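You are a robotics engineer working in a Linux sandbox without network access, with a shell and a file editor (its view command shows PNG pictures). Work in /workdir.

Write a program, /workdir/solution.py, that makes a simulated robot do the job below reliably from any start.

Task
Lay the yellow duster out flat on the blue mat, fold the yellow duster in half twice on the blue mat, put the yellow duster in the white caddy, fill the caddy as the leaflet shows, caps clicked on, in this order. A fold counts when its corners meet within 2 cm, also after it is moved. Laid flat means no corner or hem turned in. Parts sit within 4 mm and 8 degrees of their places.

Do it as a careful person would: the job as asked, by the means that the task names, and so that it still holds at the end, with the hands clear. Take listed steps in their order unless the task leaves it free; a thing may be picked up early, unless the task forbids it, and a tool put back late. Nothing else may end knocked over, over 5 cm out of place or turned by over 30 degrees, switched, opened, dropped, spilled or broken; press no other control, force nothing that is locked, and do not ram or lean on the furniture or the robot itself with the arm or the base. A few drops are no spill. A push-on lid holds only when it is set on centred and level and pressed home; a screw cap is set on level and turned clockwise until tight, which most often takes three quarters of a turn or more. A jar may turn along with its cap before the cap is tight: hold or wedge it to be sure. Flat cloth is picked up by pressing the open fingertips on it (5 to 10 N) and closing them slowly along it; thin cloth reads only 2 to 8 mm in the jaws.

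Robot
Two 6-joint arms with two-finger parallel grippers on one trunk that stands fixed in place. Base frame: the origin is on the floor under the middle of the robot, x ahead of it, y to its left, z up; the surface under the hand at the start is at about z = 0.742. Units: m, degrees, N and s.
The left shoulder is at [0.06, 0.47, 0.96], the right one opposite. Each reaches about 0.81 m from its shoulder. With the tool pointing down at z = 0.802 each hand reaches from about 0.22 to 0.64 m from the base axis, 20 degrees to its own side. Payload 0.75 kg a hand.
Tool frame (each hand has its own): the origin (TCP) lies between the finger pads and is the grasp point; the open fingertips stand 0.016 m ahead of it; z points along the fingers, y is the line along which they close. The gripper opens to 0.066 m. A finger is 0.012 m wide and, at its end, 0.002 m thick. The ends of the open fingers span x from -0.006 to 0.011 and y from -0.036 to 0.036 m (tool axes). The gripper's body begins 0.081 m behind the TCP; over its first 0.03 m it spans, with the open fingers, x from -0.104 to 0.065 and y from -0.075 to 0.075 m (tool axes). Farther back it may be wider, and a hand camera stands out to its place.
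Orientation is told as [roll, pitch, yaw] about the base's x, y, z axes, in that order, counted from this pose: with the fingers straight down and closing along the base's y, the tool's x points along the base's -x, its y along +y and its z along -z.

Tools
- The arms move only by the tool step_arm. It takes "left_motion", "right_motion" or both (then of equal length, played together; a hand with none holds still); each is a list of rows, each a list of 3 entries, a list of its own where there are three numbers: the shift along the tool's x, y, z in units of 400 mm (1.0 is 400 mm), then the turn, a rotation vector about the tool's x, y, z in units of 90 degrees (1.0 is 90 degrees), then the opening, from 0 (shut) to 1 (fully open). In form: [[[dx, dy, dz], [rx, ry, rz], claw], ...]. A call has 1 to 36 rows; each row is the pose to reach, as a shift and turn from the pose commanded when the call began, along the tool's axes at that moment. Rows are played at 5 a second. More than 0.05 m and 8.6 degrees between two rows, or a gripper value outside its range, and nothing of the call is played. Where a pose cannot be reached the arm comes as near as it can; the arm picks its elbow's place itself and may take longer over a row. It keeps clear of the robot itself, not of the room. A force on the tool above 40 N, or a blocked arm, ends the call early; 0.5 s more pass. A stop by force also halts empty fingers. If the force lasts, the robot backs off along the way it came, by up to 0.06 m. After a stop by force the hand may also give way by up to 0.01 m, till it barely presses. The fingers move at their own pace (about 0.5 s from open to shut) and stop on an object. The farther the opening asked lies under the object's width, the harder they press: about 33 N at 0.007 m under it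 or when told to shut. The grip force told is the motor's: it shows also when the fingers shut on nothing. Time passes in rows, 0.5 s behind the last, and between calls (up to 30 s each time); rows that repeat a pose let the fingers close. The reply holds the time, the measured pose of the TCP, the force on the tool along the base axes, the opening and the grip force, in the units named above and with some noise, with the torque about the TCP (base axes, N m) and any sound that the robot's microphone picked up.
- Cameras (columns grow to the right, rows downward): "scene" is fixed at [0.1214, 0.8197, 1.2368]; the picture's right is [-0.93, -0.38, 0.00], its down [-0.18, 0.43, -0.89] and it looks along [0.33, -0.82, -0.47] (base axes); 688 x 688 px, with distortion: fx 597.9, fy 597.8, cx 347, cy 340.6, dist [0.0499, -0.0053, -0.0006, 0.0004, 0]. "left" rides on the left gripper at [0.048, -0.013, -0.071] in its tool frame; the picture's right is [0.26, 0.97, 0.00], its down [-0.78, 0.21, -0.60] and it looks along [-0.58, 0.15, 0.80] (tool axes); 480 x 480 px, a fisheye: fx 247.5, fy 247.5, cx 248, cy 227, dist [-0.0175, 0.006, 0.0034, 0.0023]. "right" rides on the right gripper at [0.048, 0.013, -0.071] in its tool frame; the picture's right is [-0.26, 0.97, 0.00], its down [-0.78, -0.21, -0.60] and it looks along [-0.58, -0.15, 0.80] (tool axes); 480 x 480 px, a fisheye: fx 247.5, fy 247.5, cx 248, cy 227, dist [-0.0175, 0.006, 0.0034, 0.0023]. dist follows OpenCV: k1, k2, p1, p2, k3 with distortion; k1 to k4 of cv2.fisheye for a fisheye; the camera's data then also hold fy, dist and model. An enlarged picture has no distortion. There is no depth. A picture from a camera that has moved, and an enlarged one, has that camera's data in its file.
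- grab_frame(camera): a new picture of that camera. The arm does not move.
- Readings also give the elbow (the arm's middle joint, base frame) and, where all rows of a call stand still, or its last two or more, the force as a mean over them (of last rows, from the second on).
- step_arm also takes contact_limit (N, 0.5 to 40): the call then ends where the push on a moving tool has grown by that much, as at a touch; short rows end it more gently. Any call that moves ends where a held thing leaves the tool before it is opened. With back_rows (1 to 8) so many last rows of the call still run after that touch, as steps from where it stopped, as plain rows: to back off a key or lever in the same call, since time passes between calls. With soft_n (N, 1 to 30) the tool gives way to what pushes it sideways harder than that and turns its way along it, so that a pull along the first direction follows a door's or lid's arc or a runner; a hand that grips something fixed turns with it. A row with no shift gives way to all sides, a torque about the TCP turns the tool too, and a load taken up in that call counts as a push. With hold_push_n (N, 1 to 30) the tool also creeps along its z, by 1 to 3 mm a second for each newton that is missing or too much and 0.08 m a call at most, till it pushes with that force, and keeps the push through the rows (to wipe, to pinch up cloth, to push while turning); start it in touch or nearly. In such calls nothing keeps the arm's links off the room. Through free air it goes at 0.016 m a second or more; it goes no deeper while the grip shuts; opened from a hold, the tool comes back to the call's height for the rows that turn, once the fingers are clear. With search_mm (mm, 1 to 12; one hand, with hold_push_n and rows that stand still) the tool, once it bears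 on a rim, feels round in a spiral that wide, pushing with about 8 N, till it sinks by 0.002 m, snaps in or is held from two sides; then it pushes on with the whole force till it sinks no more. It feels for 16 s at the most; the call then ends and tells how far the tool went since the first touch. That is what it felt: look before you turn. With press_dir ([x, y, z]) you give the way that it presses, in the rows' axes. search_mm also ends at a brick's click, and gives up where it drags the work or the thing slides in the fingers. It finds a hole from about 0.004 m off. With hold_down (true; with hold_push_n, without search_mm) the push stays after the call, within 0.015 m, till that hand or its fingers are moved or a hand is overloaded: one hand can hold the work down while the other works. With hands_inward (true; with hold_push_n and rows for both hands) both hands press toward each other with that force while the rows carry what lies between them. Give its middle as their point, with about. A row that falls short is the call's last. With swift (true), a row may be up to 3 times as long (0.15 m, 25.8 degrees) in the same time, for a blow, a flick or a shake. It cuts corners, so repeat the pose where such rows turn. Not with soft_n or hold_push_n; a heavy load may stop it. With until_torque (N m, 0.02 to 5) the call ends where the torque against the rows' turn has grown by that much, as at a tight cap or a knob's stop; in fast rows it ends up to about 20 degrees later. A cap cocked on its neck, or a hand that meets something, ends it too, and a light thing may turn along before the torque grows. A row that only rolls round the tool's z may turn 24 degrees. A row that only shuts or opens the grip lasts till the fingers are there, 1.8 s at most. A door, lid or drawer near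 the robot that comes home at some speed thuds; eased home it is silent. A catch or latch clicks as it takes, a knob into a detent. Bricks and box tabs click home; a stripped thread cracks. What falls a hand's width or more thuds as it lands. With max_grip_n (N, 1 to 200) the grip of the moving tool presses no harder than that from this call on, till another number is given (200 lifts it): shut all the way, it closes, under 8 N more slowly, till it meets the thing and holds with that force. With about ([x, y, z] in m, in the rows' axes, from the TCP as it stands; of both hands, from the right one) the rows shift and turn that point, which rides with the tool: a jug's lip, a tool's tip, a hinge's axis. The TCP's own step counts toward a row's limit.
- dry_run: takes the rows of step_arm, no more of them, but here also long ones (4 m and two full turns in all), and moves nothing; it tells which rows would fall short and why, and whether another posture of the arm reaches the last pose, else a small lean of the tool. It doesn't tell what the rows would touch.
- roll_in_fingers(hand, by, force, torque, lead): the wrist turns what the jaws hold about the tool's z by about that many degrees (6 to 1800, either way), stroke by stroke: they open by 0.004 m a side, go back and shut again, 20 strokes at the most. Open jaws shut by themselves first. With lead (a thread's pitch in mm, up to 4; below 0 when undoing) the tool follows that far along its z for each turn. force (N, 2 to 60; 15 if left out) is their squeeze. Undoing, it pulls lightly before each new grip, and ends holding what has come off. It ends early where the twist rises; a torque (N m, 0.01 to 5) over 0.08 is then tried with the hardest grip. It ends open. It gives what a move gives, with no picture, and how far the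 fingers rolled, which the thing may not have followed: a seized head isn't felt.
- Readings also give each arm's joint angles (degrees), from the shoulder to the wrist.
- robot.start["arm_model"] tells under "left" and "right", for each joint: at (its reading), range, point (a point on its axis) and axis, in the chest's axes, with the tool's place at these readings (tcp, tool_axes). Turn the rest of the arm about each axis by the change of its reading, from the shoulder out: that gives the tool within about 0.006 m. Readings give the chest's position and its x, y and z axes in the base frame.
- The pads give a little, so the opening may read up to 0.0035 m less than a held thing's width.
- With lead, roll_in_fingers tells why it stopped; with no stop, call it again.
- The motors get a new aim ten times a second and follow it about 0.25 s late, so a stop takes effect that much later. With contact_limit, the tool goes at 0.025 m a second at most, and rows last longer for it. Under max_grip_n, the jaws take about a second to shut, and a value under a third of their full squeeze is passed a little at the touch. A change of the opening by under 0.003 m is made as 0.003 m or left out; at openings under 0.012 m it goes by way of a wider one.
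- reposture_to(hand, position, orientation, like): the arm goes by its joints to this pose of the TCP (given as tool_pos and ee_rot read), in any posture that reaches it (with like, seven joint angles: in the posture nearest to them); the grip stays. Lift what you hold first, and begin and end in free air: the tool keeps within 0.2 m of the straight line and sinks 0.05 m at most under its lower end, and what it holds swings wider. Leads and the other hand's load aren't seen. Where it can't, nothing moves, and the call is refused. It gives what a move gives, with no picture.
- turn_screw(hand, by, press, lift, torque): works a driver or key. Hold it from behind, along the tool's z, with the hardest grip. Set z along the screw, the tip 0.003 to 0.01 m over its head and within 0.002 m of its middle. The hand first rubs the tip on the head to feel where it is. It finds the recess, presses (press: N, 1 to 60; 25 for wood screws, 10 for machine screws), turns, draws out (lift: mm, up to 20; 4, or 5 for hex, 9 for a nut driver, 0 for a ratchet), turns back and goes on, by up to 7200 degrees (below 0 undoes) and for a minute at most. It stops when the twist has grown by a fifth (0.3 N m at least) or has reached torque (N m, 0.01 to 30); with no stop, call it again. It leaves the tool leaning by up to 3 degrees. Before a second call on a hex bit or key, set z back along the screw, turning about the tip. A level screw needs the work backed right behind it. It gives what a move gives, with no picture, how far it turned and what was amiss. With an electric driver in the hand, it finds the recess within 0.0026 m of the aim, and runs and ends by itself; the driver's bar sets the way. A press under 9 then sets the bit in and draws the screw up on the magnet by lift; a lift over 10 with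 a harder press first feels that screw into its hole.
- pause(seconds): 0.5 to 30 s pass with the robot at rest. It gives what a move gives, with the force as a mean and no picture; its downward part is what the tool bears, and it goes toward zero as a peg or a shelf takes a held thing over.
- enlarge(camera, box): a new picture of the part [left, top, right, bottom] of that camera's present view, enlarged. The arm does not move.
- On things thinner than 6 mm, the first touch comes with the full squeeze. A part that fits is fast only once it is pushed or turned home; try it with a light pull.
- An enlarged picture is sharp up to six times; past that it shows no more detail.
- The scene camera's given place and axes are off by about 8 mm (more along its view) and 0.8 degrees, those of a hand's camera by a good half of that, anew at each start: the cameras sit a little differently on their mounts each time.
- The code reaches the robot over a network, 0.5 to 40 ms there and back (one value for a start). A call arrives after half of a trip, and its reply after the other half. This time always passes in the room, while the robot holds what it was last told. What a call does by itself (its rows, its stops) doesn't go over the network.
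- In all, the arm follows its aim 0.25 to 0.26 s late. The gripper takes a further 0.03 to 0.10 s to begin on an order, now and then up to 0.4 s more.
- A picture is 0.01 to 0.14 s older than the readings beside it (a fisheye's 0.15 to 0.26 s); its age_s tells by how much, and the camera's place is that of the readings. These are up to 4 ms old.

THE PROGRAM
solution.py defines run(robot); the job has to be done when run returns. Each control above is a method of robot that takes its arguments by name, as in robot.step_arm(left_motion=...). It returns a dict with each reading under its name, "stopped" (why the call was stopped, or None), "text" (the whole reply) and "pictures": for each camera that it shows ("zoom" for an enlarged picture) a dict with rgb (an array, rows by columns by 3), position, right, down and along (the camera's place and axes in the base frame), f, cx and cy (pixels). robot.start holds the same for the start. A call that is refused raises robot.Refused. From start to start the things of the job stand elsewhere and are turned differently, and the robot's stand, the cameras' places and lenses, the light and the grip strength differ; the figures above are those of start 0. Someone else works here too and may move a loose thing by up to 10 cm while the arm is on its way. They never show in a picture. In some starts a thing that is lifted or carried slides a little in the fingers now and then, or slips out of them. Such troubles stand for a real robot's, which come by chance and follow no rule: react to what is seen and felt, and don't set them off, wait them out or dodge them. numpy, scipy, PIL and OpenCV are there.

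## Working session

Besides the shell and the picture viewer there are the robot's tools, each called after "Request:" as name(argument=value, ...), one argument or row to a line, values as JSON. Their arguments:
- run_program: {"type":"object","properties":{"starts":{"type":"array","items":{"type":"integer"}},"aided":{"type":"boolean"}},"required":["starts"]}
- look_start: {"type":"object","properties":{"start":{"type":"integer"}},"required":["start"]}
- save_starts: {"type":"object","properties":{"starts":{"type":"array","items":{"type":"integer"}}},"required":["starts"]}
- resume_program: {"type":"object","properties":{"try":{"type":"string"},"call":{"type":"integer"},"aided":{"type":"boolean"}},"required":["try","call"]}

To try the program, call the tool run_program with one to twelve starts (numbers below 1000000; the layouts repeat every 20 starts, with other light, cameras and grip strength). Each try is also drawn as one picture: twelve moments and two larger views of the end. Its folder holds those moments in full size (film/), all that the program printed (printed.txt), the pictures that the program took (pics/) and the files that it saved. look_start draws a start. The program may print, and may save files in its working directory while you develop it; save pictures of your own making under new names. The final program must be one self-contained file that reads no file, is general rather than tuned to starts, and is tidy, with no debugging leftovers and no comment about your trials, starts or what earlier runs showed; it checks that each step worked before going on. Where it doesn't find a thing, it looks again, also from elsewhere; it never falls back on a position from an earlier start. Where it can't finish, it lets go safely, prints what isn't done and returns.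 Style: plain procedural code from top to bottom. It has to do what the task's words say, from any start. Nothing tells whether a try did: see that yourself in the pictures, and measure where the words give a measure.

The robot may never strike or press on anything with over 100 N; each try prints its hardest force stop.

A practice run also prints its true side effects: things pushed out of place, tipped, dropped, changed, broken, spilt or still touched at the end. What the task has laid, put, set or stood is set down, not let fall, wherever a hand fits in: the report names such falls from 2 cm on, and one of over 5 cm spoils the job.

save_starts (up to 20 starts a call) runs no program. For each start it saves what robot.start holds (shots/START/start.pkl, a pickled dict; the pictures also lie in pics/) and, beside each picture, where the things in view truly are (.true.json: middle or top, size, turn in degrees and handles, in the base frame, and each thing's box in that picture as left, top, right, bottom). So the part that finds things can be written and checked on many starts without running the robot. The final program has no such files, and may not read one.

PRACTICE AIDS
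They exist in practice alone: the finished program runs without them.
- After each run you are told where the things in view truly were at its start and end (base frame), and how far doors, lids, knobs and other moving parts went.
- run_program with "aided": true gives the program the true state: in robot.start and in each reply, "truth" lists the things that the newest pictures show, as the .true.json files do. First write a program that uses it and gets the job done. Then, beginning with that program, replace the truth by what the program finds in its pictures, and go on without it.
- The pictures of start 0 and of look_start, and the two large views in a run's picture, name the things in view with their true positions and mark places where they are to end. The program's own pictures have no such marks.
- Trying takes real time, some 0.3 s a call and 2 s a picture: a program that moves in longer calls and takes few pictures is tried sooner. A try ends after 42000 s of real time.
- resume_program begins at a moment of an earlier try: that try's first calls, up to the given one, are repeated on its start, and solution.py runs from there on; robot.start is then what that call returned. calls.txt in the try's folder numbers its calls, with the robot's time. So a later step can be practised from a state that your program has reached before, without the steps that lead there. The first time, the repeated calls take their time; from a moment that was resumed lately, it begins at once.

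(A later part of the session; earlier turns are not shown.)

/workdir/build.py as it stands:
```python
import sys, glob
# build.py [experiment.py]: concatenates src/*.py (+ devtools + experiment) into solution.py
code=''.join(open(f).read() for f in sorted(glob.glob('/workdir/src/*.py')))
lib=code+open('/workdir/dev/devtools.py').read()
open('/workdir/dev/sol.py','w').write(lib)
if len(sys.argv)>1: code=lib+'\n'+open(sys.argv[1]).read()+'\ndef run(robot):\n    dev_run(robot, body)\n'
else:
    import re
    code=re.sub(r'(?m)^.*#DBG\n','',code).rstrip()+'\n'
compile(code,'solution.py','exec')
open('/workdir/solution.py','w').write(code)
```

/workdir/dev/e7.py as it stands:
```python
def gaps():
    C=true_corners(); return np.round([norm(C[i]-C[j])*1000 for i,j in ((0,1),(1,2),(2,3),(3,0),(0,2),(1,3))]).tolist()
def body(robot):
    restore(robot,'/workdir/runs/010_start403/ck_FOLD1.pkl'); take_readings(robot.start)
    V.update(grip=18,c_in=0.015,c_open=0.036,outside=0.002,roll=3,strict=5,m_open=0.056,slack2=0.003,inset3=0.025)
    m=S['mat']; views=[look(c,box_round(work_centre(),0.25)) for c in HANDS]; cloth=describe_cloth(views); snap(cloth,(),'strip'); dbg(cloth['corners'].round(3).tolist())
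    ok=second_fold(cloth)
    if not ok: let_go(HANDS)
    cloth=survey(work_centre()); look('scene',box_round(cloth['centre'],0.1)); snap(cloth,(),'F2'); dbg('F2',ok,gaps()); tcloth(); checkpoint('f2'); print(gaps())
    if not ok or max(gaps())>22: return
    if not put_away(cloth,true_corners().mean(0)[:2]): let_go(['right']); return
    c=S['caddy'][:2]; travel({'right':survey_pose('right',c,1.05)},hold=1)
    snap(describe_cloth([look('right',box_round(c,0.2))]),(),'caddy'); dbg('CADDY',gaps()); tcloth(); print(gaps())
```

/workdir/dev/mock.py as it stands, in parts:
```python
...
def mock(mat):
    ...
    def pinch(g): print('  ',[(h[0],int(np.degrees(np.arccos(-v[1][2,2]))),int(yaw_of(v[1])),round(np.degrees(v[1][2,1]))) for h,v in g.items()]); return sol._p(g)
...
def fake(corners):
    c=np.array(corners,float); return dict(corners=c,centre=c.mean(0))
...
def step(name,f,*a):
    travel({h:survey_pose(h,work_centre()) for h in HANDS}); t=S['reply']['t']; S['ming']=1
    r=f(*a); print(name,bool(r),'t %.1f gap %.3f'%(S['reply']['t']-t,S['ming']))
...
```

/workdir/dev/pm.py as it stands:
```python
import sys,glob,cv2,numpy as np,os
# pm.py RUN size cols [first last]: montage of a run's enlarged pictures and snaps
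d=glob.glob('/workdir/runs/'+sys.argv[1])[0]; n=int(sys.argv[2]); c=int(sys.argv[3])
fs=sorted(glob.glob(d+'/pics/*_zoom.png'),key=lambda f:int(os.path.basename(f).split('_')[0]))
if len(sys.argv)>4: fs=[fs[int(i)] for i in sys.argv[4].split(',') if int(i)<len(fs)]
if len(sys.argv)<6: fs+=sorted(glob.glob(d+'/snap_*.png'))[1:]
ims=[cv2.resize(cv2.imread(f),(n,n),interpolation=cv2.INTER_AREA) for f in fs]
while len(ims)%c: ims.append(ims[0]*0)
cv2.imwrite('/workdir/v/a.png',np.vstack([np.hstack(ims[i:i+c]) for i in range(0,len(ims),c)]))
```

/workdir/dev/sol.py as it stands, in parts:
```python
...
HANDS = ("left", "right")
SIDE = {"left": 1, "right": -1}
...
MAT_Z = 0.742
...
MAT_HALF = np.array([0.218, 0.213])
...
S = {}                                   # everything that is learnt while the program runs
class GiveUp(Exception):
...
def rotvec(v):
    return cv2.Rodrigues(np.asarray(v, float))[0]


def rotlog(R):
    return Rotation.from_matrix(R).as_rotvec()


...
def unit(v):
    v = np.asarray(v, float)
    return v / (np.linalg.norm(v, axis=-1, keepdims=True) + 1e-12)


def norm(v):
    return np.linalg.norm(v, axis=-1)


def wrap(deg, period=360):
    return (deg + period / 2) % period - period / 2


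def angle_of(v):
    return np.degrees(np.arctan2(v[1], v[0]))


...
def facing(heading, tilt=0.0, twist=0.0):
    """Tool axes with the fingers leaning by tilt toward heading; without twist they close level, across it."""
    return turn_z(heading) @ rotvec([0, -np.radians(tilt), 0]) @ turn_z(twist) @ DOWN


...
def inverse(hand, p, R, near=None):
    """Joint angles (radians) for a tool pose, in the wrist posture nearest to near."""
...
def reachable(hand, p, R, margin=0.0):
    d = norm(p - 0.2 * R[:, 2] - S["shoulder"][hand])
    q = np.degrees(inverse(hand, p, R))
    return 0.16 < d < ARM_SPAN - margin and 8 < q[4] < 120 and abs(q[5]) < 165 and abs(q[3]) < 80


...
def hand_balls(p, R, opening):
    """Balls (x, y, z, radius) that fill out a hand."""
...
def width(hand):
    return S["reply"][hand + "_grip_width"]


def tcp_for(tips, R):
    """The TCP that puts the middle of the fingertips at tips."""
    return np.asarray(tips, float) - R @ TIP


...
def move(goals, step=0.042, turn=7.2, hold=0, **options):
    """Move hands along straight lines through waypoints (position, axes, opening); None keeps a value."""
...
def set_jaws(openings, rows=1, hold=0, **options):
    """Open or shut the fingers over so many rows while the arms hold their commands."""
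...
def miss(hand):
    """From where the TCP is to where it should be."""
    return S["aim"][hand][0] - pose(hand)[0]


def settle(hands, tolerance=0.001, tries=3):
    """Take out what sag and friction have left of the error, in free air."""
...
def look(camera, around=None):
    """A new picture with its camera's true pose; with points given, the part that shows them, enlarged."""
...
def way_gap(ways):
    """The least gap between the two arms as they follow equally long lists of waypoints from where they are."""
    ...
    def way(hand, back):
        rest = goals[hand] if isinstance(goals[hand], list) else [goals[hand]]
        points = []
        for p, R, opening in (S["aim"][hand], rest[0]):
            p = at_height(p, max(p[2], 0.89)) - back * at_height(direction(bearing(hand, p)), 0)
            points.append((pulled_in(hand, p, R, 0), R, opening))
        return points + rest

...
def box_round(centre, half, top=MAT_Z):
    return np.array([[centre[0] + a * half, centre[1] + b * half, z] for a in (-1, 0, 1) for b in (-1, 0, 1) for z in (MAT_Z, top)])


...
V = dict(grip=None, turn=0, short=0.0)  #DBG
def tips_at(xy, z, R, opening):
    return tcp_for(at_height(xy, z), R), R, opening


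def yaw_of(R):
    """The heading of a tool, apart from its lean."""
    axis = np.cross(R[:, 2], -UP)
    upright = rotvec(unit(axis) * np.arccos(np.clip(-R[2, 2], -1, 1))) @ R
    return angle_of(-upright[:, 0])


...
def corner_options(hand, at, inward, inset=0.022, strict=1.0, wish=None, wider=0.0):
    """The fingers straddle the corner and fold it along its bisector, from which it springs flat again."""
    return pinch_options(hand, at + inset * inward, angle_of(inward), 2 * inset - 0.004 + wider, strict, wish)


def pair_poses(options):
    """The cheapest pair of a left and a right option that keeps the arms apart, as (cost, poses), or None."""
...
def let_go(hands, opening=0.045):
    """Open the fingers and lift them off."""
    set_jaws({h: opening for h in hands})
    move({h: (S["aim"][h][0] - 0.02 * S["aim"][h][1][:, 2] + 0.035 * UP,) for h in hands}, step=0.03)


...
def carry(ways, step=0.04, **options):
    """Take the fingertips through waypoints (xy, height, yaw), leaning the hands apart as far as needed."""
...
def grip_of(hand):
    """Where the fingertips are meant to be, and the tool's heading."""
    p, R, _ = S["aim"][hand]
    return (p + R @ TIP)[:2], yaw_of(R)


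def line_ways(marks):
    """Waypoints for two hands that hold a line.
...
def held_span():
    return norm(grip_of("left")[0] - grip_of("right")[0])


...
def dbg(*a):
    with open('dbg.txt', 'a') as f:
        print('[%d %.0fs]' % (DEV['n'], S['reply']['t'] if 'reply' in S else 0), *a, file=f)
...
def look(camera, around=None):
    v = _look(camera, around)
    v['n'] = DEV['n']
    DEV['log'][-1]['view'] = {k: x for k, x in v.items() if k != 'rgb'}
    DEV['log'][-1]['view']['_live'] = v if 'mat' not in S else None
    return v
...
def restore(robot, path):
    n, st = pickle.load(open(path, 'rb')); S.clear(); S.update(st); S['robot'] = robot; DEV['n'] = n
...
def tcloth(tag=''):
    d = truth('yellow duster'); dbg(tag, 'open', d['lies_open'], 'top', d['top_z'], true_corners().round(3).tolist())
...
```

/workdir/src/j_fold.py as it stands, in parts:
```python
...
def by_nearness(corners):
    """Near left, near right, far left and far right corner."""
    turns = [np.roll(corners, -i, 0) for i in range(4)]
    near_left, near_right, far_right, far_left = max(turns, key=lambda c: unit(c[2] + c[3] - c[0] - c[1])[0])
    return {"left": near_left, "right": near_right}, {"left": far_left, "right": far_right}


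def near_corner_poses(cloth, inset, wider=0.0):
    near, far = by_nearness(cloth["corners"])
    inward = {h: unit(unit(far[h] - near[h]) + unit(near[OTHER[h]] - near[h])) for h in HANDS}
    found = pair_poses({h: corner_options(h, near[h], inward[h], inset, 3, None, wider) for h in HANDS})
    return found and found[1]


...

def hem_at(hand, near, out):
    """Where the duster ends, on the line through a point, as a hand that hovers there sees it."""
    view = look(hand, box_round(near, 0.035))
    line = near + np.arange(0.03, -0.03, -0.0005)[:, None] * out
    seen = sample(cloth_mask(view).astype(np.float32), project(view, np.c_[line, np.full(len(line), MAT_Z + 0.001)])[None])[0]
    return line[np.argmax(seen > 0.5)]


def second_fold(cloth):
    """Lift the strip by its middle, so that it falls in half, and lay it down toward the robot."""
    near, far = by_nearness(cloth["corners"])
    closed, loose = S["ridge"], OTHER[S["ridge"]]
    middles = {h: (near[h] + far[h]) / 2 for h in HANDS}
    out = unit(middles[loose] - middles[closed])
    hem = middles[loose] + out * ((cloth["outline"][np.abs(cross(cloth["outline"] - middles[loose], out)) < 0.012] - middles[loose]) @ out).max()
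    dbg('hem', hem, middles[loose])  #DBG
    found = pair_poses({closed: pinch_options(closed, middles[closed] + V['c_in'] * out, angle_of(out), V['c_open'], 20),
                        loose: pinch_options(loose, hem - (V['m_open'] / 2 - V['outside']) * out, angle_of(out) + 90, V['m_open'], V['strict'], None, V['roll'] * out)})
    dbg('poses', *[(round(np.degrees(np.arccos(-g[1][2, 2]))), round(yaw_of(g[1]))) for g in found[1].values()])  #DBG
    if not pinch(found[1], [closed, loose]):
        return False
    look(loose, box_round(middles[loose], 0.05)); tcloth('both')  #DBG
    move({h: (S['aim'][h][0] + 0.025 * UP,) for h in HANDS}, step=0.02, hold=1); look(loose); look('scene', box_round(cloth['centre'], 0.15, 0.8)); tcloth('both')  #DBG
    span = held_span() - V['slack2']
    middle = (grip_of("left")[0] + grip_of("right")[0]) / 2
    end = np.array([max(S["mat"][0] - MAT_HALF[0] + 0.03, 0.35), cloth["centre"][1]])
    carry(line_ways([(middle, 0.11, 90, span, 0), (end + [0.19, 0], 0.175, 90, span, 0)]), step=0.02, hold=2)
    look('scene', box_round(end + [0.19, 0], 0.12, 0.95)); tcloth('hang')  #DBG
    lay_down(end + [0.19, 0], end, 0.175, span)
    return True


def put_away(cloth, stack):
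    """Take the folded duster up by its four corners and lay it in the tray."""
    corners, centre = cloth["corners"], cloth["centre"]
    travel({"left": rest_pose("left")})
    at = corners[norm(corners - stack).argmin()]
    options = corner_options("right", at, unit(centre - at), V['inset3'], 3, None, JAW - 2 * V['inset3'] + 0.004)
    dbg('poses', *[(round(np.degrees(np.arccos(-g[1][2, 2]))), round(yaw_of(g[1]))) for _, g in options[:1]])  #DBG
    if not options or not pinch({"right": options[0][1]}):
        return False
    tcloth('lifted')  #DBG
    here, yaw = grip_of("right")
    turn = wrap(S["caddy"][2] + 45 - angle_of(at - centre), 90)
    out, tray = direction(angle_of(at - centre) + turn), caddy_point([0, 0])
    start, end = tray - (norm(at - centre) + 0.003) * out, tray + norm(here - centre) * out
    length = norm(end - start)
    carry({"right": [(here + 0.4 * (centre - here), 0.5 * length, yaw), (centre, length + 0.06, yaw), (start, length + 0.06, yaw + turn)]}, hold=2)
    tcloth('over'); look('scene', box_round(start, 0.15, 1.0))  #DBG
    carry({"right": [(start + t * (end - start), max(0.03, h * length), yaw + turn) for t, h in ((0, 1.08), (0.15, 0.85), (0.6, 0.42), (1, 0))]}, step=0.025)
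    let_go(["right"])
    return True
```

View /workdir/v/a.png

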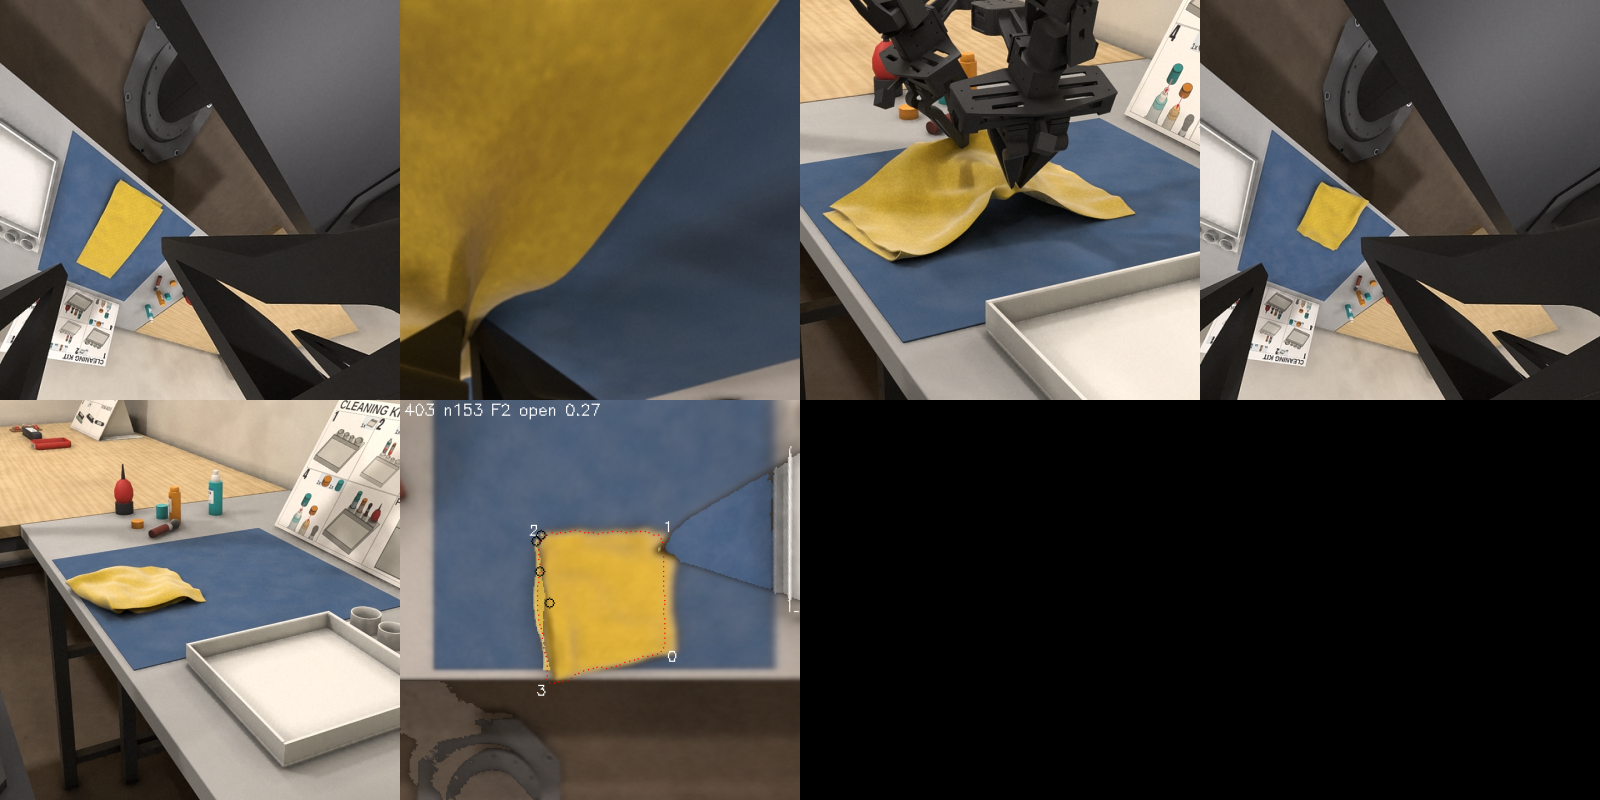

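```bash
cd /workdir && ls runs/020_start403/pics/*.png runs/020_start403/film; python3 dev/pm.py '020_*' 600 2 4,5 x
```

```text
runs/020_start403/pics/155_zoom.png
runs/020_start403/pics/156_zoom.png
runs/020_start403/pics/157_zoom.png
runs/020_start403/pics/167_zoom.png
runs/020_start403/pics/169_left.png
runs/020_start403/pics/170_zoom.png
runs/020_start403/pics/172_zoom.png
runs/020_start403/pics/178_zoom.png
runs/020_start403/pics/179_zoom.png
runs/020_start403/pics/180_zoom.png
runs/020_start403/pics/181_zoom.png

runs/020_start403/film:
00_194s.png
01_194s.png
02_205s.png
03_205s.png
04_205s.png
05_205s.png
06_216s.png
07_216s.png
08_216s.png
09_216s.png
10_220s.png
11_220s.png
```

View /workdir/v/a.png

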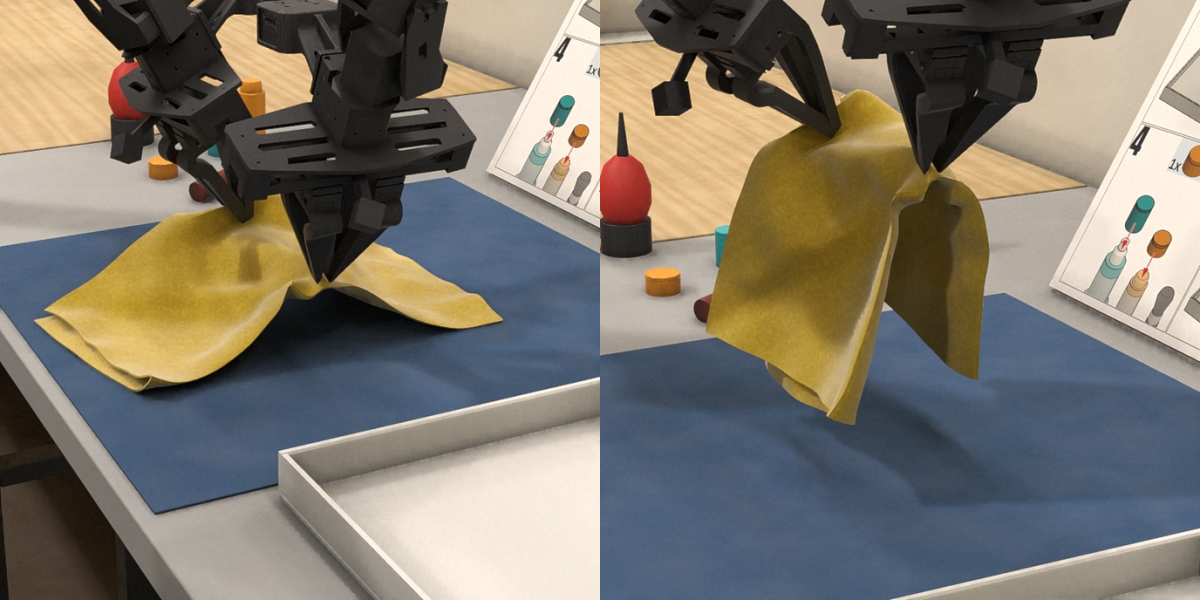

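```bash
cd /workdir && python3 - <<'E'
s=open('src/j_fold.py').read()
a=s.index("    look(loose, box_round(middles[loose], 0.05)); tcloth('both')")
b=s.index("def put_away")
s=s[:a]+'''    span = held_span() - V['slack2']
    middle = (grip_of("left")[0] + grip_of("right")[0]) / 2
    end = np.array([max(S["mat"][0] - MAT_HALF[0] + 0.028, 0.32), cloth["centre"][1]])
    start = end + [V['drag'], 0]
    carry(line_ways([(middle, 0.11, 90, span, 0), ((middle + start) / 2, 0.165, 90, span, 0), (start, 0.165, 90, span, 0)]), step=0.025, hold=2)
    look('scene', box_round(start, 0.12, 0.95)); tcloth('hang')  #DBG
    carry(line_ways([(start + t * (end - start), h, 90, span, 0) for t, h in ((0.04, 0.135), (0.3, 0.105))]), step=0.025, hold=1)  #DBG
    look('scene', box_round(start, 0.12, 0.95)); tcloth('touch')  #DBG
    carry(line_ways([(start + t * (end - start), h, 90, span, 0) for t, h in ((0.55, 0.06), (0.75, 0.03), (1, 0.022))]), step=0.025, hold=1)
    look('scene', box_round(end + [0.07, 0], 0.12, 0.85)); tcloth('down')  #DBG
    let_go(HANDS)
    return True


'''+s[b:]
open('src/j_fold.py','w').write(s)
E
sed -i 's/c_in=0.015/drag=0.25,c_in=0.015/' dev/e7.py && python3 build.py dev/e7.py
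```

```text
(no output)
```

Request:
resume_program(
  try="010_start403",
  call=129,
  aided=true,
)

```text
start 403: the program ran to its end; ended at 222 s after 22 calls; force stops 0; side effects: none; picture: runs/021_start403/film.png
truly, at the start (base frame, m): yellow duster middle [0.422, 0.28, 0.762], its own corners [[0.469, 0.311, 0.741], [0.525, 0.252, 0.741], [0.406, 0.3, 0.795], [0.402, 0.372, 0.741]], 20% lying open; blue mat top [0.566, -0.04, 0.742], turned -90.0 degrees; white caddy top [0.519, -0.375, 0.745], turned -90.0 degrees; screen mist bottle middle [0.756, 0.314, 0.79], turned -126.0 degrees; swab tube middle [0.642, 0.286, 0.781], turned -137.0 degrees; lens brush middle [0.555, 0.211, 0.783], turned -132.0 degrees; air blower middle [0.572, 0.415, 0.797], turned -18.0 degrees; bottle cap middle [0.634, 0.339, 0.755], turned -23.0 degrees; tube cap middle [0.559, 0.297, 0.747], turned -67.0 degrees
truly, at the end (base frame, m): yellow duster middle [0.449, -0.057, 0.75], its own corners [[0.567, -0.067, 0.756], [0.534, -0.089, 0.743], [0.468, 0.06, 0.743], [0.519, 0.033, 0.743]], 32% lying open; blue mat top [0.566, -0.04, 0.742], turned -90.0 degrees; white caddy top [0.519, -0.375, 0.745], turned -90.0 degrees; screen mist bottle middle [0.756, 0.314, 0.79], turned -126.0 degrees; swab tube middle [0.642, 0.286, 0.781], turned -137.0 degrees; lens brush middle [0.595, 0.234, 0.75], turned -65.0 degrees; air blower middle [0.572, 0.415, 0.797], turned -18.0 degrees; bottle cap middle [0.634, 0.339, 0.755], turned -23.0 degrees; tube cap middle [0.559, 0.297, 0.747], turned -66.0 degrees
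[42.0, 163.0, 58.0, 112.0, 162.0, 123.0]
```

```bash
cd /workdir && cat runs/021_start403/dbg.txt; python3 dev/pm.py '021_*' 450 3 3,4,5,9
```

```text
[131 194s] [[0.357, -0.124], [0.667, -0.131], [0.673, 0.026], [0.348, 0.028]]
[131 194s] hem [0.5107 0.0345] [0.5108 0.027 ]
[131 194s] poses (28, 1) (24, 90)
[134 202s] pinched 3.0 ('r', 6.3, 0.0024, 17.3)
[137 208s] pinched 3.0 ('l', 7.2, 0.0101, 15.5)
[138 209s] lifted ('l', 0.0091, 17.2) ('r', 0.0024, 17.3)
[138 209s] lean 30 1 0.025
[140 213s] hang open 0.14 top 0.926 [[0.58, -0.037, 0.743], [0.532, -0.085, 0.743], [0.581, 0.026, 0.771], [0.641, 0.014, 0.757]]
[140 213s] lean 30 1 0.037
[142 215s] touch open 0.22 top 0.854 [[0.581, -0.037, 0.743], [0.532, -0.086, 0.744], [0.561, 0.032, 0.743], [0.634, 0.019, 0.743]]
[142 215s] lean 30 1 0.034
[144 217s] down open 0.31 top 0.774 [[0.559, -0.068, 0.757], [0.527, -0.09, 0.743], [0.46, 0.059, 0.743], [0.512, 0.032, 0.743]]
[151 222s] F2 True [42.0, 163.0, 58.0, 112.0, 162.0, 123.0]
[151 222s]  open 0.32 top 0.771 [[0.56, -0.068, 0.756], [0.527, -0.09, 0.743], [0.461, 0.059, 0.743], [0.512, 0.032, 0.743]]
[151 222s] CHECKPOINT f2 151
[151 222s] wall 287
```

View /workdir/v/a.png

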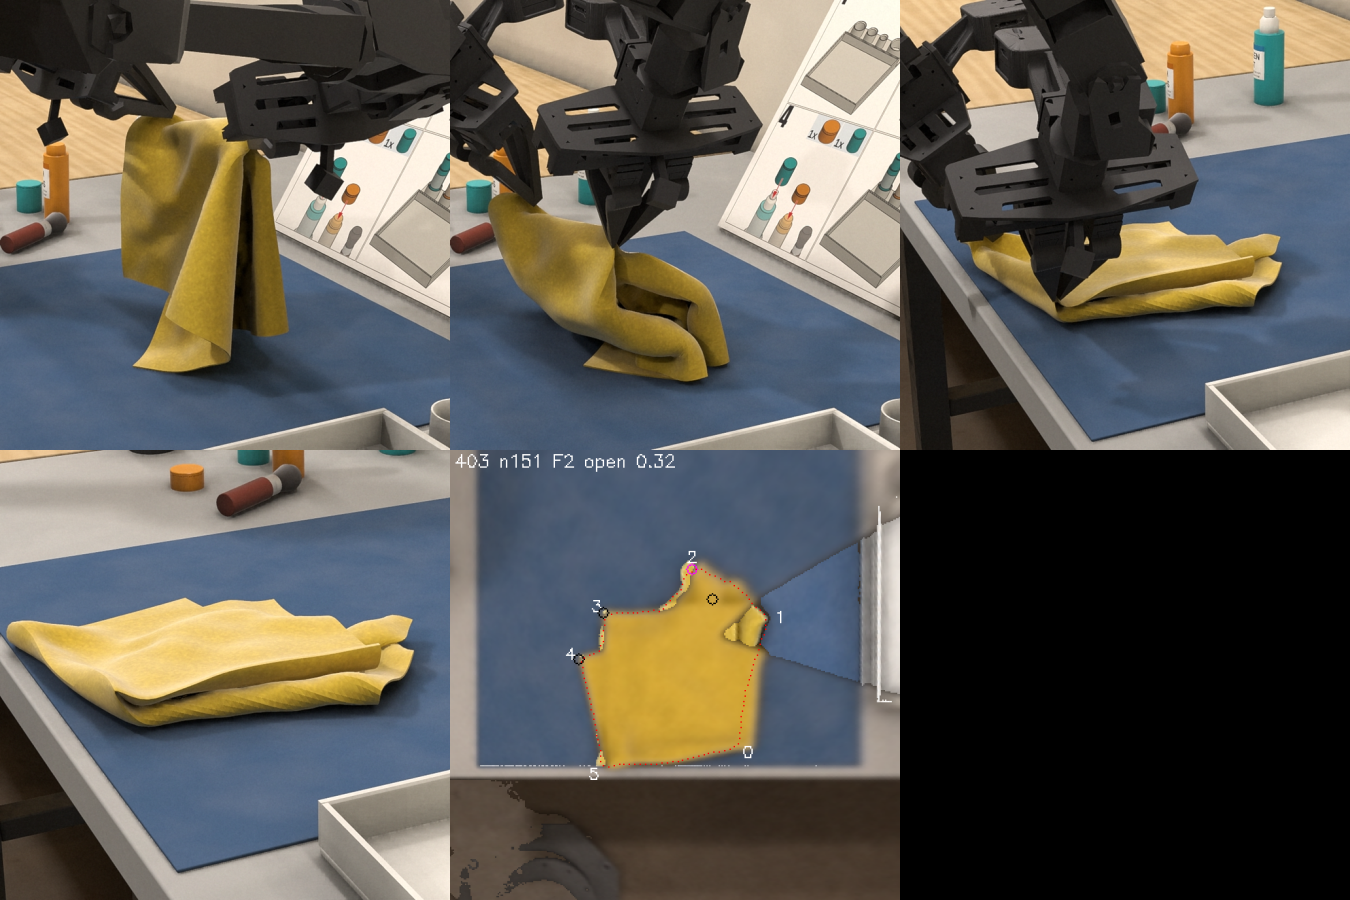

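```bash
cd /workdir && sed -n 39,70p dev/old_classical.txt; cat runs/013_start403/dbg.txt; ls runs/013_start403/pics/*.png | tr '\n' ' '; python3 dev/pm.py '013_*' 450 3 3,4,5,8,9 
```

```text
def second_fold(cloth):
    """Carry the strip's near end in an arc onto its far end."""
    near, far = by_nearness(cloth["corners"])
    goals = near_corner_poses(cloth, V['inset2'], V['wider2'])
    dbg('poses', *[(round(np.degrees(np.arccos(-g[1][2, 2]))), round(yaw_of(g[1]))) for g in (goals or {}).values()])  #DBG
    if not goals or not pinch(goals):
        return False
    tcloth('lifted')  #DBG
    ways = {}
    for hand in HANDS:
        start, yaw = grip_of(hand)
        along, inset = unit(far[hand] - near[hand]), start - near[hand]
        end = far[hand] + inset - (2 * (inset @ along) - V['over']) * along - [0, SIDE[hand] * V['slack2'] / 2]
        rise = 0.42 * norm(end - start)
        ways[hand] = [(start + t * (end - start), max(h * rise, V['low']), yaw - SIDE[hand] * V['turn2'] * t)
                      for t, h in ((0.12, 0.42), (0.32, 0.85), (0.5, 1), (0.68, 0.85), (0.88, 0.5), (1, 0))]
    carry({h: way[:3] for h, way in ways.items()}, step=0.03)
    look('scene', box_round(cloth['centre'], 0.12, 0.9)); tcloth('mid')  #DBG
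    carry({h: way[3:] for h, way in ways.items()}, step=0.025)
    dbg('folded', *[(width(h), grip_of(h)[0].round(3), (miss(h) * 1000).round(1)) for h in HANDS])  #DBG
    look('scene', box_round(end, 0.09, 0.8)); tcloth('held'); [look(h, box_round(grip_of(h)[0], 0.04)) for h in HANDS]  #DBG
    let_go(HANDS, 0.025)
    return True


def put_away(cloth, stack):
    """Take the folded duster up by its four corners and lay it in the tray."""
    corners, centre = cloth["corners"], cloth["centre"]
    travel({"left": rest_pose("left")})
    at = corners[norm(corners - stack).argmin()]
    options = corner_options("right", at, unit(centre - at), V['inset3'], 3, None, JAW - 2 * V['inset3'] + 0.004)
[131 194s] [[0.357, -0.124], [0.667, -0.131], [0.673, 0.026], [0.348, 0.028]]
[131 194s] poses (27, -44) (24, 46)
[135 203s] pinched 3.8 ('l', 15.5, 0.0018, 17.2) ('r', 15.3, 0.0035, 17.4)
[136 204s] lifted ('l', 0.0018, 17.5) ('r', 0.0032, 18.1)
[136 204s] lifted open 0.46 top 0.793 [[0.653, 0.027, 0.743], [0.349, 0.019, 0.768], [0.348, 0.017, 0.782], [0.652, 0.03, 0.748]]
[136 204s] lean 40 0.016
[138 206s] mid open 0.28 top 0.878 [[0.653, 0.027, 0.743], [0.491, 0.018, 0.86], [0.485, 0.016, 0.872], [0.651, 0.03, 0.748]]
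[138 206s] lean 50 0.015
[139 209s] folded (0.0018, array([0.641, 0.011]), array([ 6.5,  8.8, -2.4])) (0.0035, array([ 0.635, -0.114]), array([ 4.1, -9. , -2.2]))
[140 209s] held open 0.2 top 0.787 [[0.653, 0.027, 0.743], [0.635, 0.014, 0.767], [0.624, 0.011, 0.774], [0.652, 0.03, 0.746]]
[149 219s] F2 True [20.0, 16.0, 26.0, 3.0, 26.0, 21.0]
[149 219s]  open 0.22 top 0.784 [[0.653, 0.027, 0.743], [0.642, 0.012, 0.75], [0.633, 0.021, 0.759], [0.652, 0.03, 0.744]]
[149 219s] CHECKPOINT f2 149
[149 219s] wall 259
runs/013_start403/pics/155_zoom.png runs/013_start403/pics/156_zoom.png runs/013_start403/pics/157_zoom.png runs/013_start403/pics/165_zoom.png runs/013_start403/pics/167_zoom.png runs/013_start403/pics/168_zoom.png runs/013_start403/pics/169_zoom.png runs/013_start403/pics/174_zoom.png runs/013_start403/pics/175_zoom.png runs/013_start403/pics/176_zoom.png runs/013_start403/pics/177_zoom.png 
```

View /workdir/v/a.png

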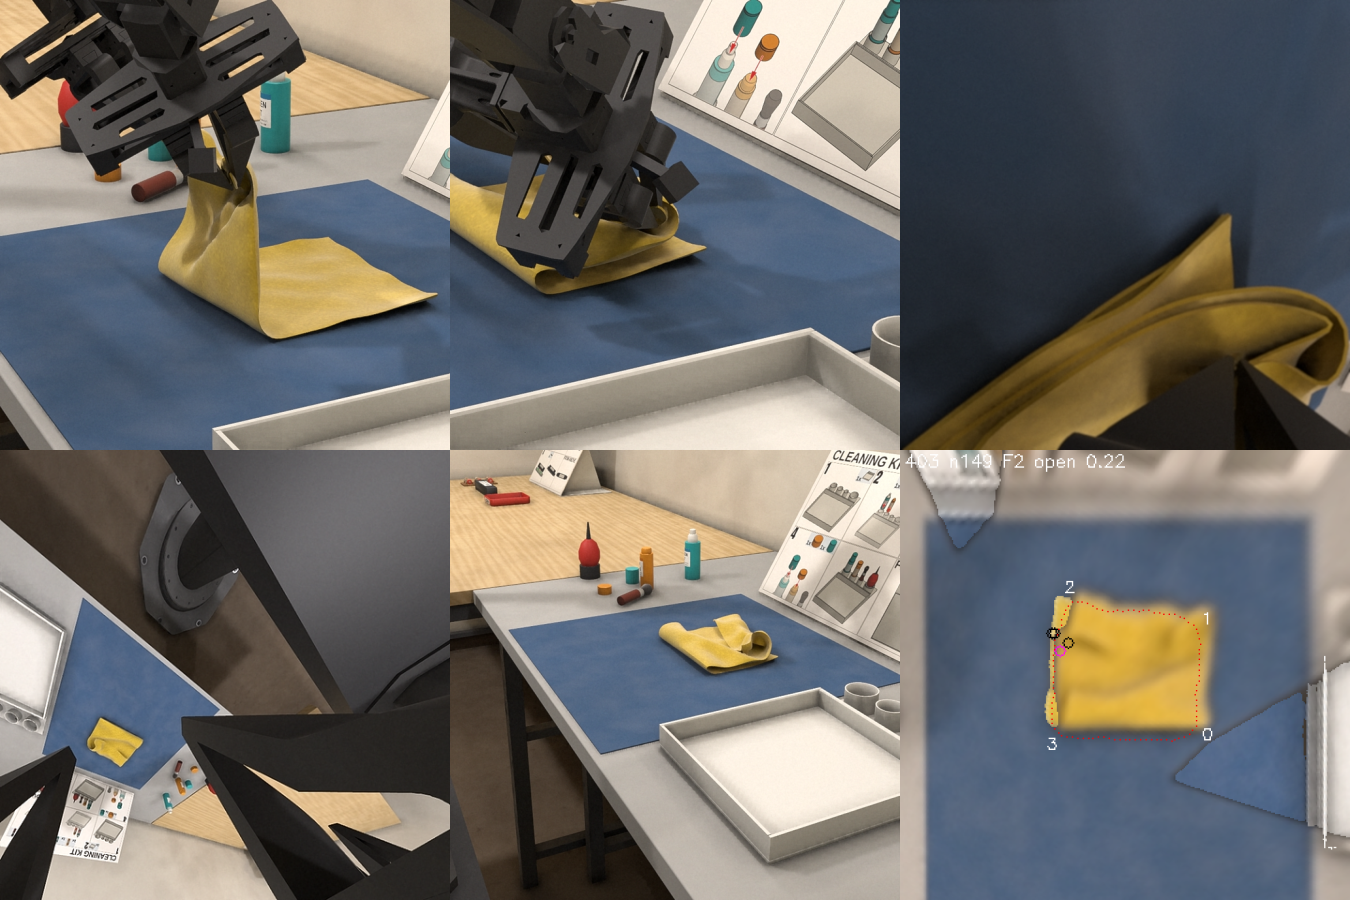

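```bash
cd /workdir && cat > dev/m4.py <<'E'
import sys,pickle; sys.path.insert(0,'/workdir/dev')
from sol import *
class R: pass
restore(R(),'/workdir/runs/010_start403/ck_FOLD1.pkl')
st=pickle.load(open('/workdir/shots/0/start.pkl','rb'))
print([ (j['range']) for j in st['arm_model']['right']['joints']] if 'joints' in st['arm_model']['right'] else st['arm_model']['right'])
flip=rotvec([0,np.pi,0])
for x0,y0 in ((.28,.06),(.38,.06),(.38,0),(.38,.11)):
 for t0,h0 in ((27,45),(40,45),(45,60)):
  for t1,h1 in ((48,70),):
    h='right'; R0=facing(h0,t0)
    tw=np.arange(-260,0,5); err=[np.degrees(norm(rotlog(facing(h1,t1,w)@(flip@R0).T))) for w in tw]; w=tw[np.argmin(err)]
    print((x0,y0),t0,h0,t1,h1,'twist',w,'err',round(min(err)),'at +40',round(err[np.argmin(err)+8]))
    q=None;out=[]
    for t,z in ((0,0),(.12,.05),(.32,.1),(.5,.12),(.75,.09),(1,.03)):
        Rr=facing(h0+t*(h1-h0),t0+t*(t1-t0),t*(w+30)); p=tcp_for([x0+.25*t,-y0,MAT_Z+z],Rr); q=inverse(h,p,Rr,q)
        out.append(np.degrees(q[3:]).round().astype(int).tolist())
    b=hand_balls(p,Rr,.03); print('    ',out,norm(p-.2*Rr[:,2]-S['shoulder'][h]).round(3),'low',((b[:,2]-b[:,3])[b[:,3]>.02].min()-MAT_Z).round(3))
E
python3 dev/m4.py
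```

```text
{'at': [56.06, 35.96, 0.0, 47.96, 0.06, 97.48, 55.61], 'range': [[-175.0, 175.0], [-104.0, 70.0], [0.0, 0.0], [2.0, 178.0], [-175.0, 175.0], [-105.0, 126.0], [-175.0, 175.0]], 'point': [[0.06, -0.47, -0.0481], [0.06, -0.47, 0.0], [0.06, -0.47, 0.0], [0.1853, -0.2839, 0.2079], [0.2963, -0.1189, 0.2291], [0.3519, -0.0364, 0.2397], [0.3503, -0.0385, 0.135]], 'axis': [[0.0, 0.0, 1.0], [-0.8296, 0.5584, 0.0], [0.0, 0.0, 0.0], [-0.8296, 0.5584, 0.0], [0.5552, 0.8249, 0.106], [-0.8296, 0.5583, 0.0011], [-0.0144, -0.0195, -0.9997]], 'slides': [False, False, False, False, False, False, False], 'tcp': [0.349, -0.0403, 0.04], 'tool_axes': [[-0.9999, -0.0069, 0.0138], [-0.0072, 0.9998, -0.0194], [-0.0136, -0.0195, -0.9997]]}
(0.28, 0.06) 27 45 48 70 twist -200 err 117 at +40 121
     [[-48, 13, 67], [-28, 14, 60], [-2, 15, 57], [22, 17, 55], [59, 19, 51], [76, 28, 68]] 0.49 low 0.02
(0.28, 0.06) 40 45 48 70 twist -185 err 108 at +40 114
     [[50, -20, -30], [55, -12, -25], [128, -1, -77], [58, 9, 12], [75, 19, 24], [76, 28, 53]] 0.491 low 0.025
(0.28, 0.06) 45 60 48 70 twist -180 err 98 at +40 104
     [[4, -25, -2], [-10, -16, 25], [-67, -11, 105], [-99, -16, 160], [-102, -22, -166], [-104, -28, -132]] 0.491 low 0.028
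(0.38, 0.06) 27 45 48 70 twist -200 err 117 at +40 121
     [[-16, 15, 23], [-3, 19, 25], [13, 24, 35], [25, 28, 47], [43, 32, 65], [51, 41, 95]] 0.578 low 0.02
(0.38, 0.06) 40 45 48 70 twist -185 err 108 at +40 114
     [[37, -10, -30], [56, -2, -36], [39, 11, 4], [44, 20, 21], [52, 29, 45], [51, 41, 80]] 0.578 low 0.025
(0.38, 0.06) 45 60 48 70 twist -180 err 98 at +40 104
     [[-26, -18, 17], [-60, -13, 66], [-108, -18, 140], [-122, -25, 178], [-125, -33, -145], [-129, -41, -105]] 0.578 low 0.028
(0.38, 0) 27 45 48 70 twist -200 err 117 at +40 121
     [[-15, 23, 26], [-7, 26, 32], [5, 29, 46], [16, 32, 60], [32, 35, 80], [36, 51, 117]] 0.607 low 0.02
(0.38, 0) 40 45 48 70 twist -185 err 108 at +40 114
     [[89, -9, -78], [142, -7, -119], [13, 14, 33], [28, 22, 41], [40, 31, 61], [36, 51, 102]] 0.607 low 0.025
(0.38, 0) 45 60 48 70 twist -180 err 98 at +40 104
     [[-23, -11, 18], [-81, -8, 91], [-127, -16, 163], [-135, -25, -165], [-135, -33, -130], [-144, -51, -83]] 0.607 low 0.028
(0.38, 0.11) 27 45 48 70 twist -200 err 117 at +40 121
     [[-13, 9, 16], [6, 14, 12], [22, 21, 21], [34, 27, 35], [50, 32, 54], [57, 41, 84]] 0.557 low 0.02
(0.38, 0.11) 40 45 48 70 twist -185 err 108 at +40 114
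     [[12, -14, -8], [-21, -6, 37], [64, 11, -25], [56, 21, 5], [59, 31, 33], [57, 41, 69]] 0.558 low 0.025
(0.38, 0.11) 45 60 48 70 twist -180 err 98 at +40 104
     [[-30, -24, 16], [-58, -18, 59], [-99, -21, 126], [-115, -27, 166], [-119, -34, -156], [-123, -41, -116]] 0.558 low 0.028
```

```bash
cd /workdir && cp src/j_fold.py dev/old_shovel.txt && python3 - <<'E'
s=open('src/j_fold.py').read()
a=s.index("def hem_at")
b=s.index("def put_away")
s=s[:a]+'''def lean_of(R):
    """A tool's heading, tilt and twist, as facing takes them."""
    tilt = np.degrees(np.arccos(np.clip(-R[2, 2], -1, 1)))
    heading = angle_of(R[:, 2]) if tilt > 1 else yaw_of(R)
    return np.array([heading, tilt, wrap(yaw_of(R) - heading)])


def second_fold(cloth):
    """Carry the strip's near end in an arc onto its far end, the wrists turning it over on the way."""
    near, far = by_nearness(cloth["corners"])
    goals = near_corner_poses(cloth, V['inset2'], V['wider2'], V['tilt0'])
    dbg('poses', *[lean_of(g[1]).round() for g in (goals or {}).values()])  #DBG
    if not goals or not pinch(goals):
        return False
    tcloth('lifted')  #DBG
    ways = {}
    for hand in HANDS:
        start, first = grip_of(hand)[0], lean_of(S["aim"][hand][1])
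        along, inset = unit(far[hand] - near[hand]), start - near[hand]
        end = far[hand] + inset - (2 * (inset @ along) + V['short']) * along - [0, SIDE[hand] * V['slack2'] / 2]
        for heading in range(V['h1'], 30, -5):
            last = np.array([-SIDE[hand] * heading, V['tilt1'], SIDE[hand] * V['twist']])
            if reachable(hand, *tips_at(end, MAT_Z + V['low'], facing(*last), 0)[:2], 0.008):
                break
        dbg(hand, first.round(), last, start, end)  #DBG
        rise = 0.42 * norm(end - start)
        ways[hand] = [tips_at(start + t * (end - start), MAT_Z + max(h * rise, V['low']), facing(*(first + turn * (last - first))), 0.0)
                      for t, h, turn in ((0.12, 0.42, 0.1), (0.22, 0.66, 0.25), (0.35, 0.88, 0.45), (0.5, 1, 0.65), (0.68, 0.88, 0.85), (0.88, 0.6, 1), (1, 0, 1))]
    dbg('gap', way_gap(ways))  #DBG
    move({h: way[:4] for h, way in ways.items()}, step=0.03)
    look('scene', box_round(cloth['centre'], 0.12, 0.9)); tcloth('mid')  #DBG
    move({h: way[4:] for h, way in ways.items()}, step=0.025)
    settle(HANDS, 0.002, 1)
    dbg('folded', *[(width(h), grip_of(h)[0].round(3), (miss(h) * 1000).round(1)) for h in HANDS])  #DBG
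    look('scene', box_round(end, 0.09, 0.8)); tcloth('held'); [look(h, box_round(grip_of(h)[0], 0.04)) for h in HANDS]  #DBG
    set_jaws({h: 0.025 for h in HANDS})
    move({h: (S["aim"][h][0] - 0.05 * S["aim"][h][1][:, 2],) for h in HANDS}, step=0.02)
    return True


'''+s[b:]
s=s.replace("def near_corner_poses(cloth, inset, wider=0.0):","def near_corner_poses(cloth, inset, wider=0.0, least=0):")
s=s.replace("found = pair_poses({h: corner_options(h, near[h], inward[h], inset, 3, None, wider) for h in HANDS})","found = pair_poses({h: [(cost + max(0, least - lean_of(goal[1])[1]) / 10, goal) for cost, goal in corner_options(h, near[h], inward[h], inset, 3, None, wider)] for h in HANDS})")
open('src/j_fold.py','w').write(s)
s=open('dev/e7.py').read()
import re
s=re.sub(r"V.update\(.*\)","V.update(grip=18,inset2=0.021,wider2=0.022,tilt0=30,tilt1=48,h1=75,twist=170,short=0.015,slack2=0.006,low=0.032,inset3=0.025)",s)
open('dev/e7.py','w').write(s)
E
python3 build.py dev/e7.py; cat dev/mock.py | head -40; cat > dev/m2.py <<'E'
import sys; sys.path.insert(0,'/workdir/dev')
from mock import *
V.update(grip=18,inset2=0.021,wider2=0.022,tilt0=30,tilt1=48,h1=75,twist=170,short=0.015,slack2=0.006,low=0.032,inset3=0.025)
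mock((.566,-.04)); S['ridge']='right'; sol.dbg=print
step('fold2',second_fold,fake([[0.357, -0.124], [0.667, -0.131], [0.673, 0.026], [0.348, 0.028]]))
E
python3 dev/m2.py
```

```text
# kinematic stand-in for checking code paths offline: python3 dev/mock.py
import sys; sys.path.insert(0,'/workdir/dev')
import sol
from sol import *
def mock(mat):
    log,vs=load_run('006_start4'); S['mat']=np.array([*mat,0.]); S['caddy']=S['mat']+[-.047,-.335,0]; S['parts']={}
    for h in HANDS: S['offset'][h]*=0
    def send(rows,**o):
        n=len(next(iter(rows.values()))); S['reply']['t']+=0.5+0.2*n
        for i in range(n):
            for h,r in rows.items():
                p,R,op=r[i]; q=inverse(h,p,R,S['joints'][h]); q=q+sag(h,q)-FRICTION*S['lead'][h]
                if np.abs(q-S['joints'][h]).max()>0.6: print('   JUMP',h,np.degrees(S['joints'][h]).round(),np.degrees(q).round())
                S['joints'][h]=q; S['command'][h]=(p,R); S['reply'][h+'_grip_width']=max(op,0.002); S['reply'][h+'_grip_force']=30
                if norm(forward(h,inverse(h,p,R))[0]-p)>0.002: print('   UNREACH',h,p)
            g=arms_gap(*[(*pose(h),width(h)) for h in HANDS]); S['ming']=min(S.get('ming',1),g)
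    global pinch
    if not hasattr(sol,'_p'): sol._p=sol.pinch
    def pinch(g): print('  ',[(h[0],int(np.degrees(np.arccos(-v[1][2,2]))),int(yaw_of(v[1])),round(np.degrees(v[1][2,1]))) for h,v in g.items()]); return sol._p(g)
    sol.pinch=pinch; sol.send=send; sol.look=lambda *a:None; sol.tcloth=lambda *a:None
    sol.dbg=lambda *a: print('  ',*a) if a[0] in('short','lean','put') else None
def fake(corners):
    c=np.array(corners,float); return dict(corners=c,centre=c.mean(0))
def rect(c,a,b): return fake([c+[-a,b],c+[-a,-b],c+[a,-b],c+[a,b]])
def step(name,f,*a):
    travel({h:survey_pose(h,work_centre()) for h in HANDS}); t=S['reply']['t']; S['ming']=1
    r=f(*a); print(name,bool(r),'t %.1f gap %.3f'%(S['reply']['t']-t,S['ming']))
if __name__=='__main__':
  V.update(turn=45,mid=0.045,grip=15,inset=0.017,slack=0.008,skew=0,roll=4,outside=0.006)
  for mat in [(.466,-.09),(.466,.01),(.466,.11),(.516,.01),(.566,.11),(.566,-.04)]:
    mock(mat); print('MAT',mat); c=work_centre(); sq=rect(c,.15,.15)
    step('away',lambda:pinch(near_corner_poses(sq,.022)) and (spread_away() or 1))
    step('toward',lambda:pinch(near_corner_poses(sq,.017)) and (spread_toward() or 1))
    step('fold1',first_fold,sq); y=grip_of('left')[0][1]; s=np.sign(y); x=mat[0]-.218+.165
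    for V['second'],V['skew'] in (('two',0),('hang',0),('hang',35)): step('fold2'+V['second'],second_fold,rect(np.array([x,y-s*.072]),.15,.072))
    x=max(mat[0]-.218+.03,.35)
    for V['put'] in ('stack','closed','edge'): step('put'+V['put'],put_away,rect(np.array([x+.075,y-s*.072]),.075,.072),np.array([x+.15,y-s*.145]))
poses [-43.  30.   0.] [46. 27.  0.]
   [('l', 29, -43, 0), ('r', 26, 46, 0)]
pinched 0.9 ('l', 0.0, 0.002, 30) ('r', 0.0, 0.002, 30)
lifted ('l', 0.002, 30) ('r', 0.002, 30)
left [-43.  30.   0.] [-45  48 170] [0.3632 0.0135] [0.6426 0.0088]
right [46. 27.  0.] [  75   48 -170] [ 0.3716 -0.1089] [ 0.6381 -0.1119]
gap 0.041173801281348794
folded (0.002, array([0.643, 0.009]), array([ 0.1, -0. ,  0.2])) (0.002, array([ 0.638, -0.112]), array([0.1, 0. , 0.1]))
fold2 True t 14.8 gap 0.030
```

Request:
resume_program(
  try="010_start403",
  call=129,
  aided=true,
)

```text
start 403: the program ran to its end; ended at 226 s after 21 calls; force stops 0; side effects: none; picture: runs/022_start403/film.png
truly, at the start (base frame, m): yellow duster middle [0.422, 0.28, 0.762], its own corners [[0.469, 0.311, 0.741], [0.525, 0.252, 0.741], [0.406, 0.3, 0.795], [0.402, 0.372, 0.741]], 20% lying open; blue mat top [0.566, -0.04, 0.742], turned -90.0 degrees; white caddy top [0.519, -0.375, 0.745], turned -90.0 degrees; screen mist bottle middle [0.756, 0.314, 0.79], turned -126.0 degrees; swab tube middle [0.642, 0.286, 0.781], turned -137.0 degrees; lens brush middle [0.555, 0.211, 0.783], turned -132.0 degrees; air blower middle [0.572, 0.415, 0.797], turned -18.0 degrees; bottle cap middle [0.634, 0.339, 0.755], turned -23.0 degrees; tube cap middle [0.559, 0.297, 0.747], turned -67.0 degrees
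truly, at the end (base frame, m): yellow duster middle [0.595, -0.058, 0.747], its own corners [[0.666, 0.024, 0.743], [0.538, -0.095, 0.762], [0.695, 0.002, 0.743], [0.667, 0.024, 0.748]], 27% lying open; blue mat top [0.566, -0.04, 0.742], turned -90.0 degrees; white caddy top [0.519, -0.375, 0.745], turned -90.0 degrees; screen mist bottle middle [0.756, 0.314, 0.79], turned -126.0 degrees; swab tube middle [0.642, 0.286, 0.781], turned -137.0 degrees; lens brush middle [0.595, 0.234, 0.75], turned -65.0 degrees; air blower middle [0.572, 0.415, 0.797], turned -18.0 degrees; bottle cap middle [0.634, 0.339, 0.755], turned -23.0 degrees; tube cap middle [0.559, 0.297, 0.747], turned -66.0 degrees
[176.0, 186.0, 36.0, 5.0, 36.0, 176.0]
```

```bash
cd /workdir && cat runs/022_start403/dbg.txt; python3 dev/pm.py '022_*' 450 3 3,4,5,6,10
```

```text
[131 194s] [[0.357, -0.124], [0.666, -0.131], [0.674, 0.026], [0.349, 0.029]]
[131 194s] poses [-44.  30.   0.] [46. 27.  0.]
[135 203s] pinched 4.2 ('l', 12.0, 0.0014, 17.4) ('r', 13.2, 0.0035, 17.1)
[136 205s] lifted ('l', 0.0014, 16.8) ('r', 0.0035, 17.0)
[136 205s] lifted open 0.47 top 0.788 [[0.659, 0.023, 0.743], [0.349, 0.0, 0.744], [0.363, 0.011, 0.783], [0.66, 0.023, 0.749]]
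[136 205s] left [-44.  30.   0.] [-40  48 170] [0.3643 0.0143] [0.6434 0.0086]
[136 205s] right [46. 27.  0.] [  75   48 -170] [ 0.3716 -0.1094] [ 0.6368 -0.1121]
[136 205s] gap 0.04232694607892674
[138 208s] mid open 0.28 top 0.878 [[0.659, 0.023, 0.743], [0.472, -0.089, 0.747], [0.498, 0.021, 0.866], [0.66, 0.023, 0.749]]
[140 212s] folded (0.0018, array([0.643, 0.009]), array([ 4.3,  6.3, -0.2])) (0.0035, array([ 0.637, -0.112]), array([ 3.1, -6.2, -0.9]))
[141 212s] held open 0.23 top 0.8 [[0.659, 0.023, 0.743], [0.546, -0.08, 0.783], [0.629, 0.016, 0.772], [0.66, 0.023, 0.749]]
[150 225s] F2 True [176.0, 186.0, 36.0, 5.0, 36.0, 176.0]
[150 225s]  open 0.27 top 0.778 [[0.659, 0.023, 0.743], [0.531, -0.096, 0.762], [0.688, 0.001, 0.743], [0.66, 0.023, 0.748]]
[150 225s] CHECKPOINT f2 150
[150 225s] wall 240
```

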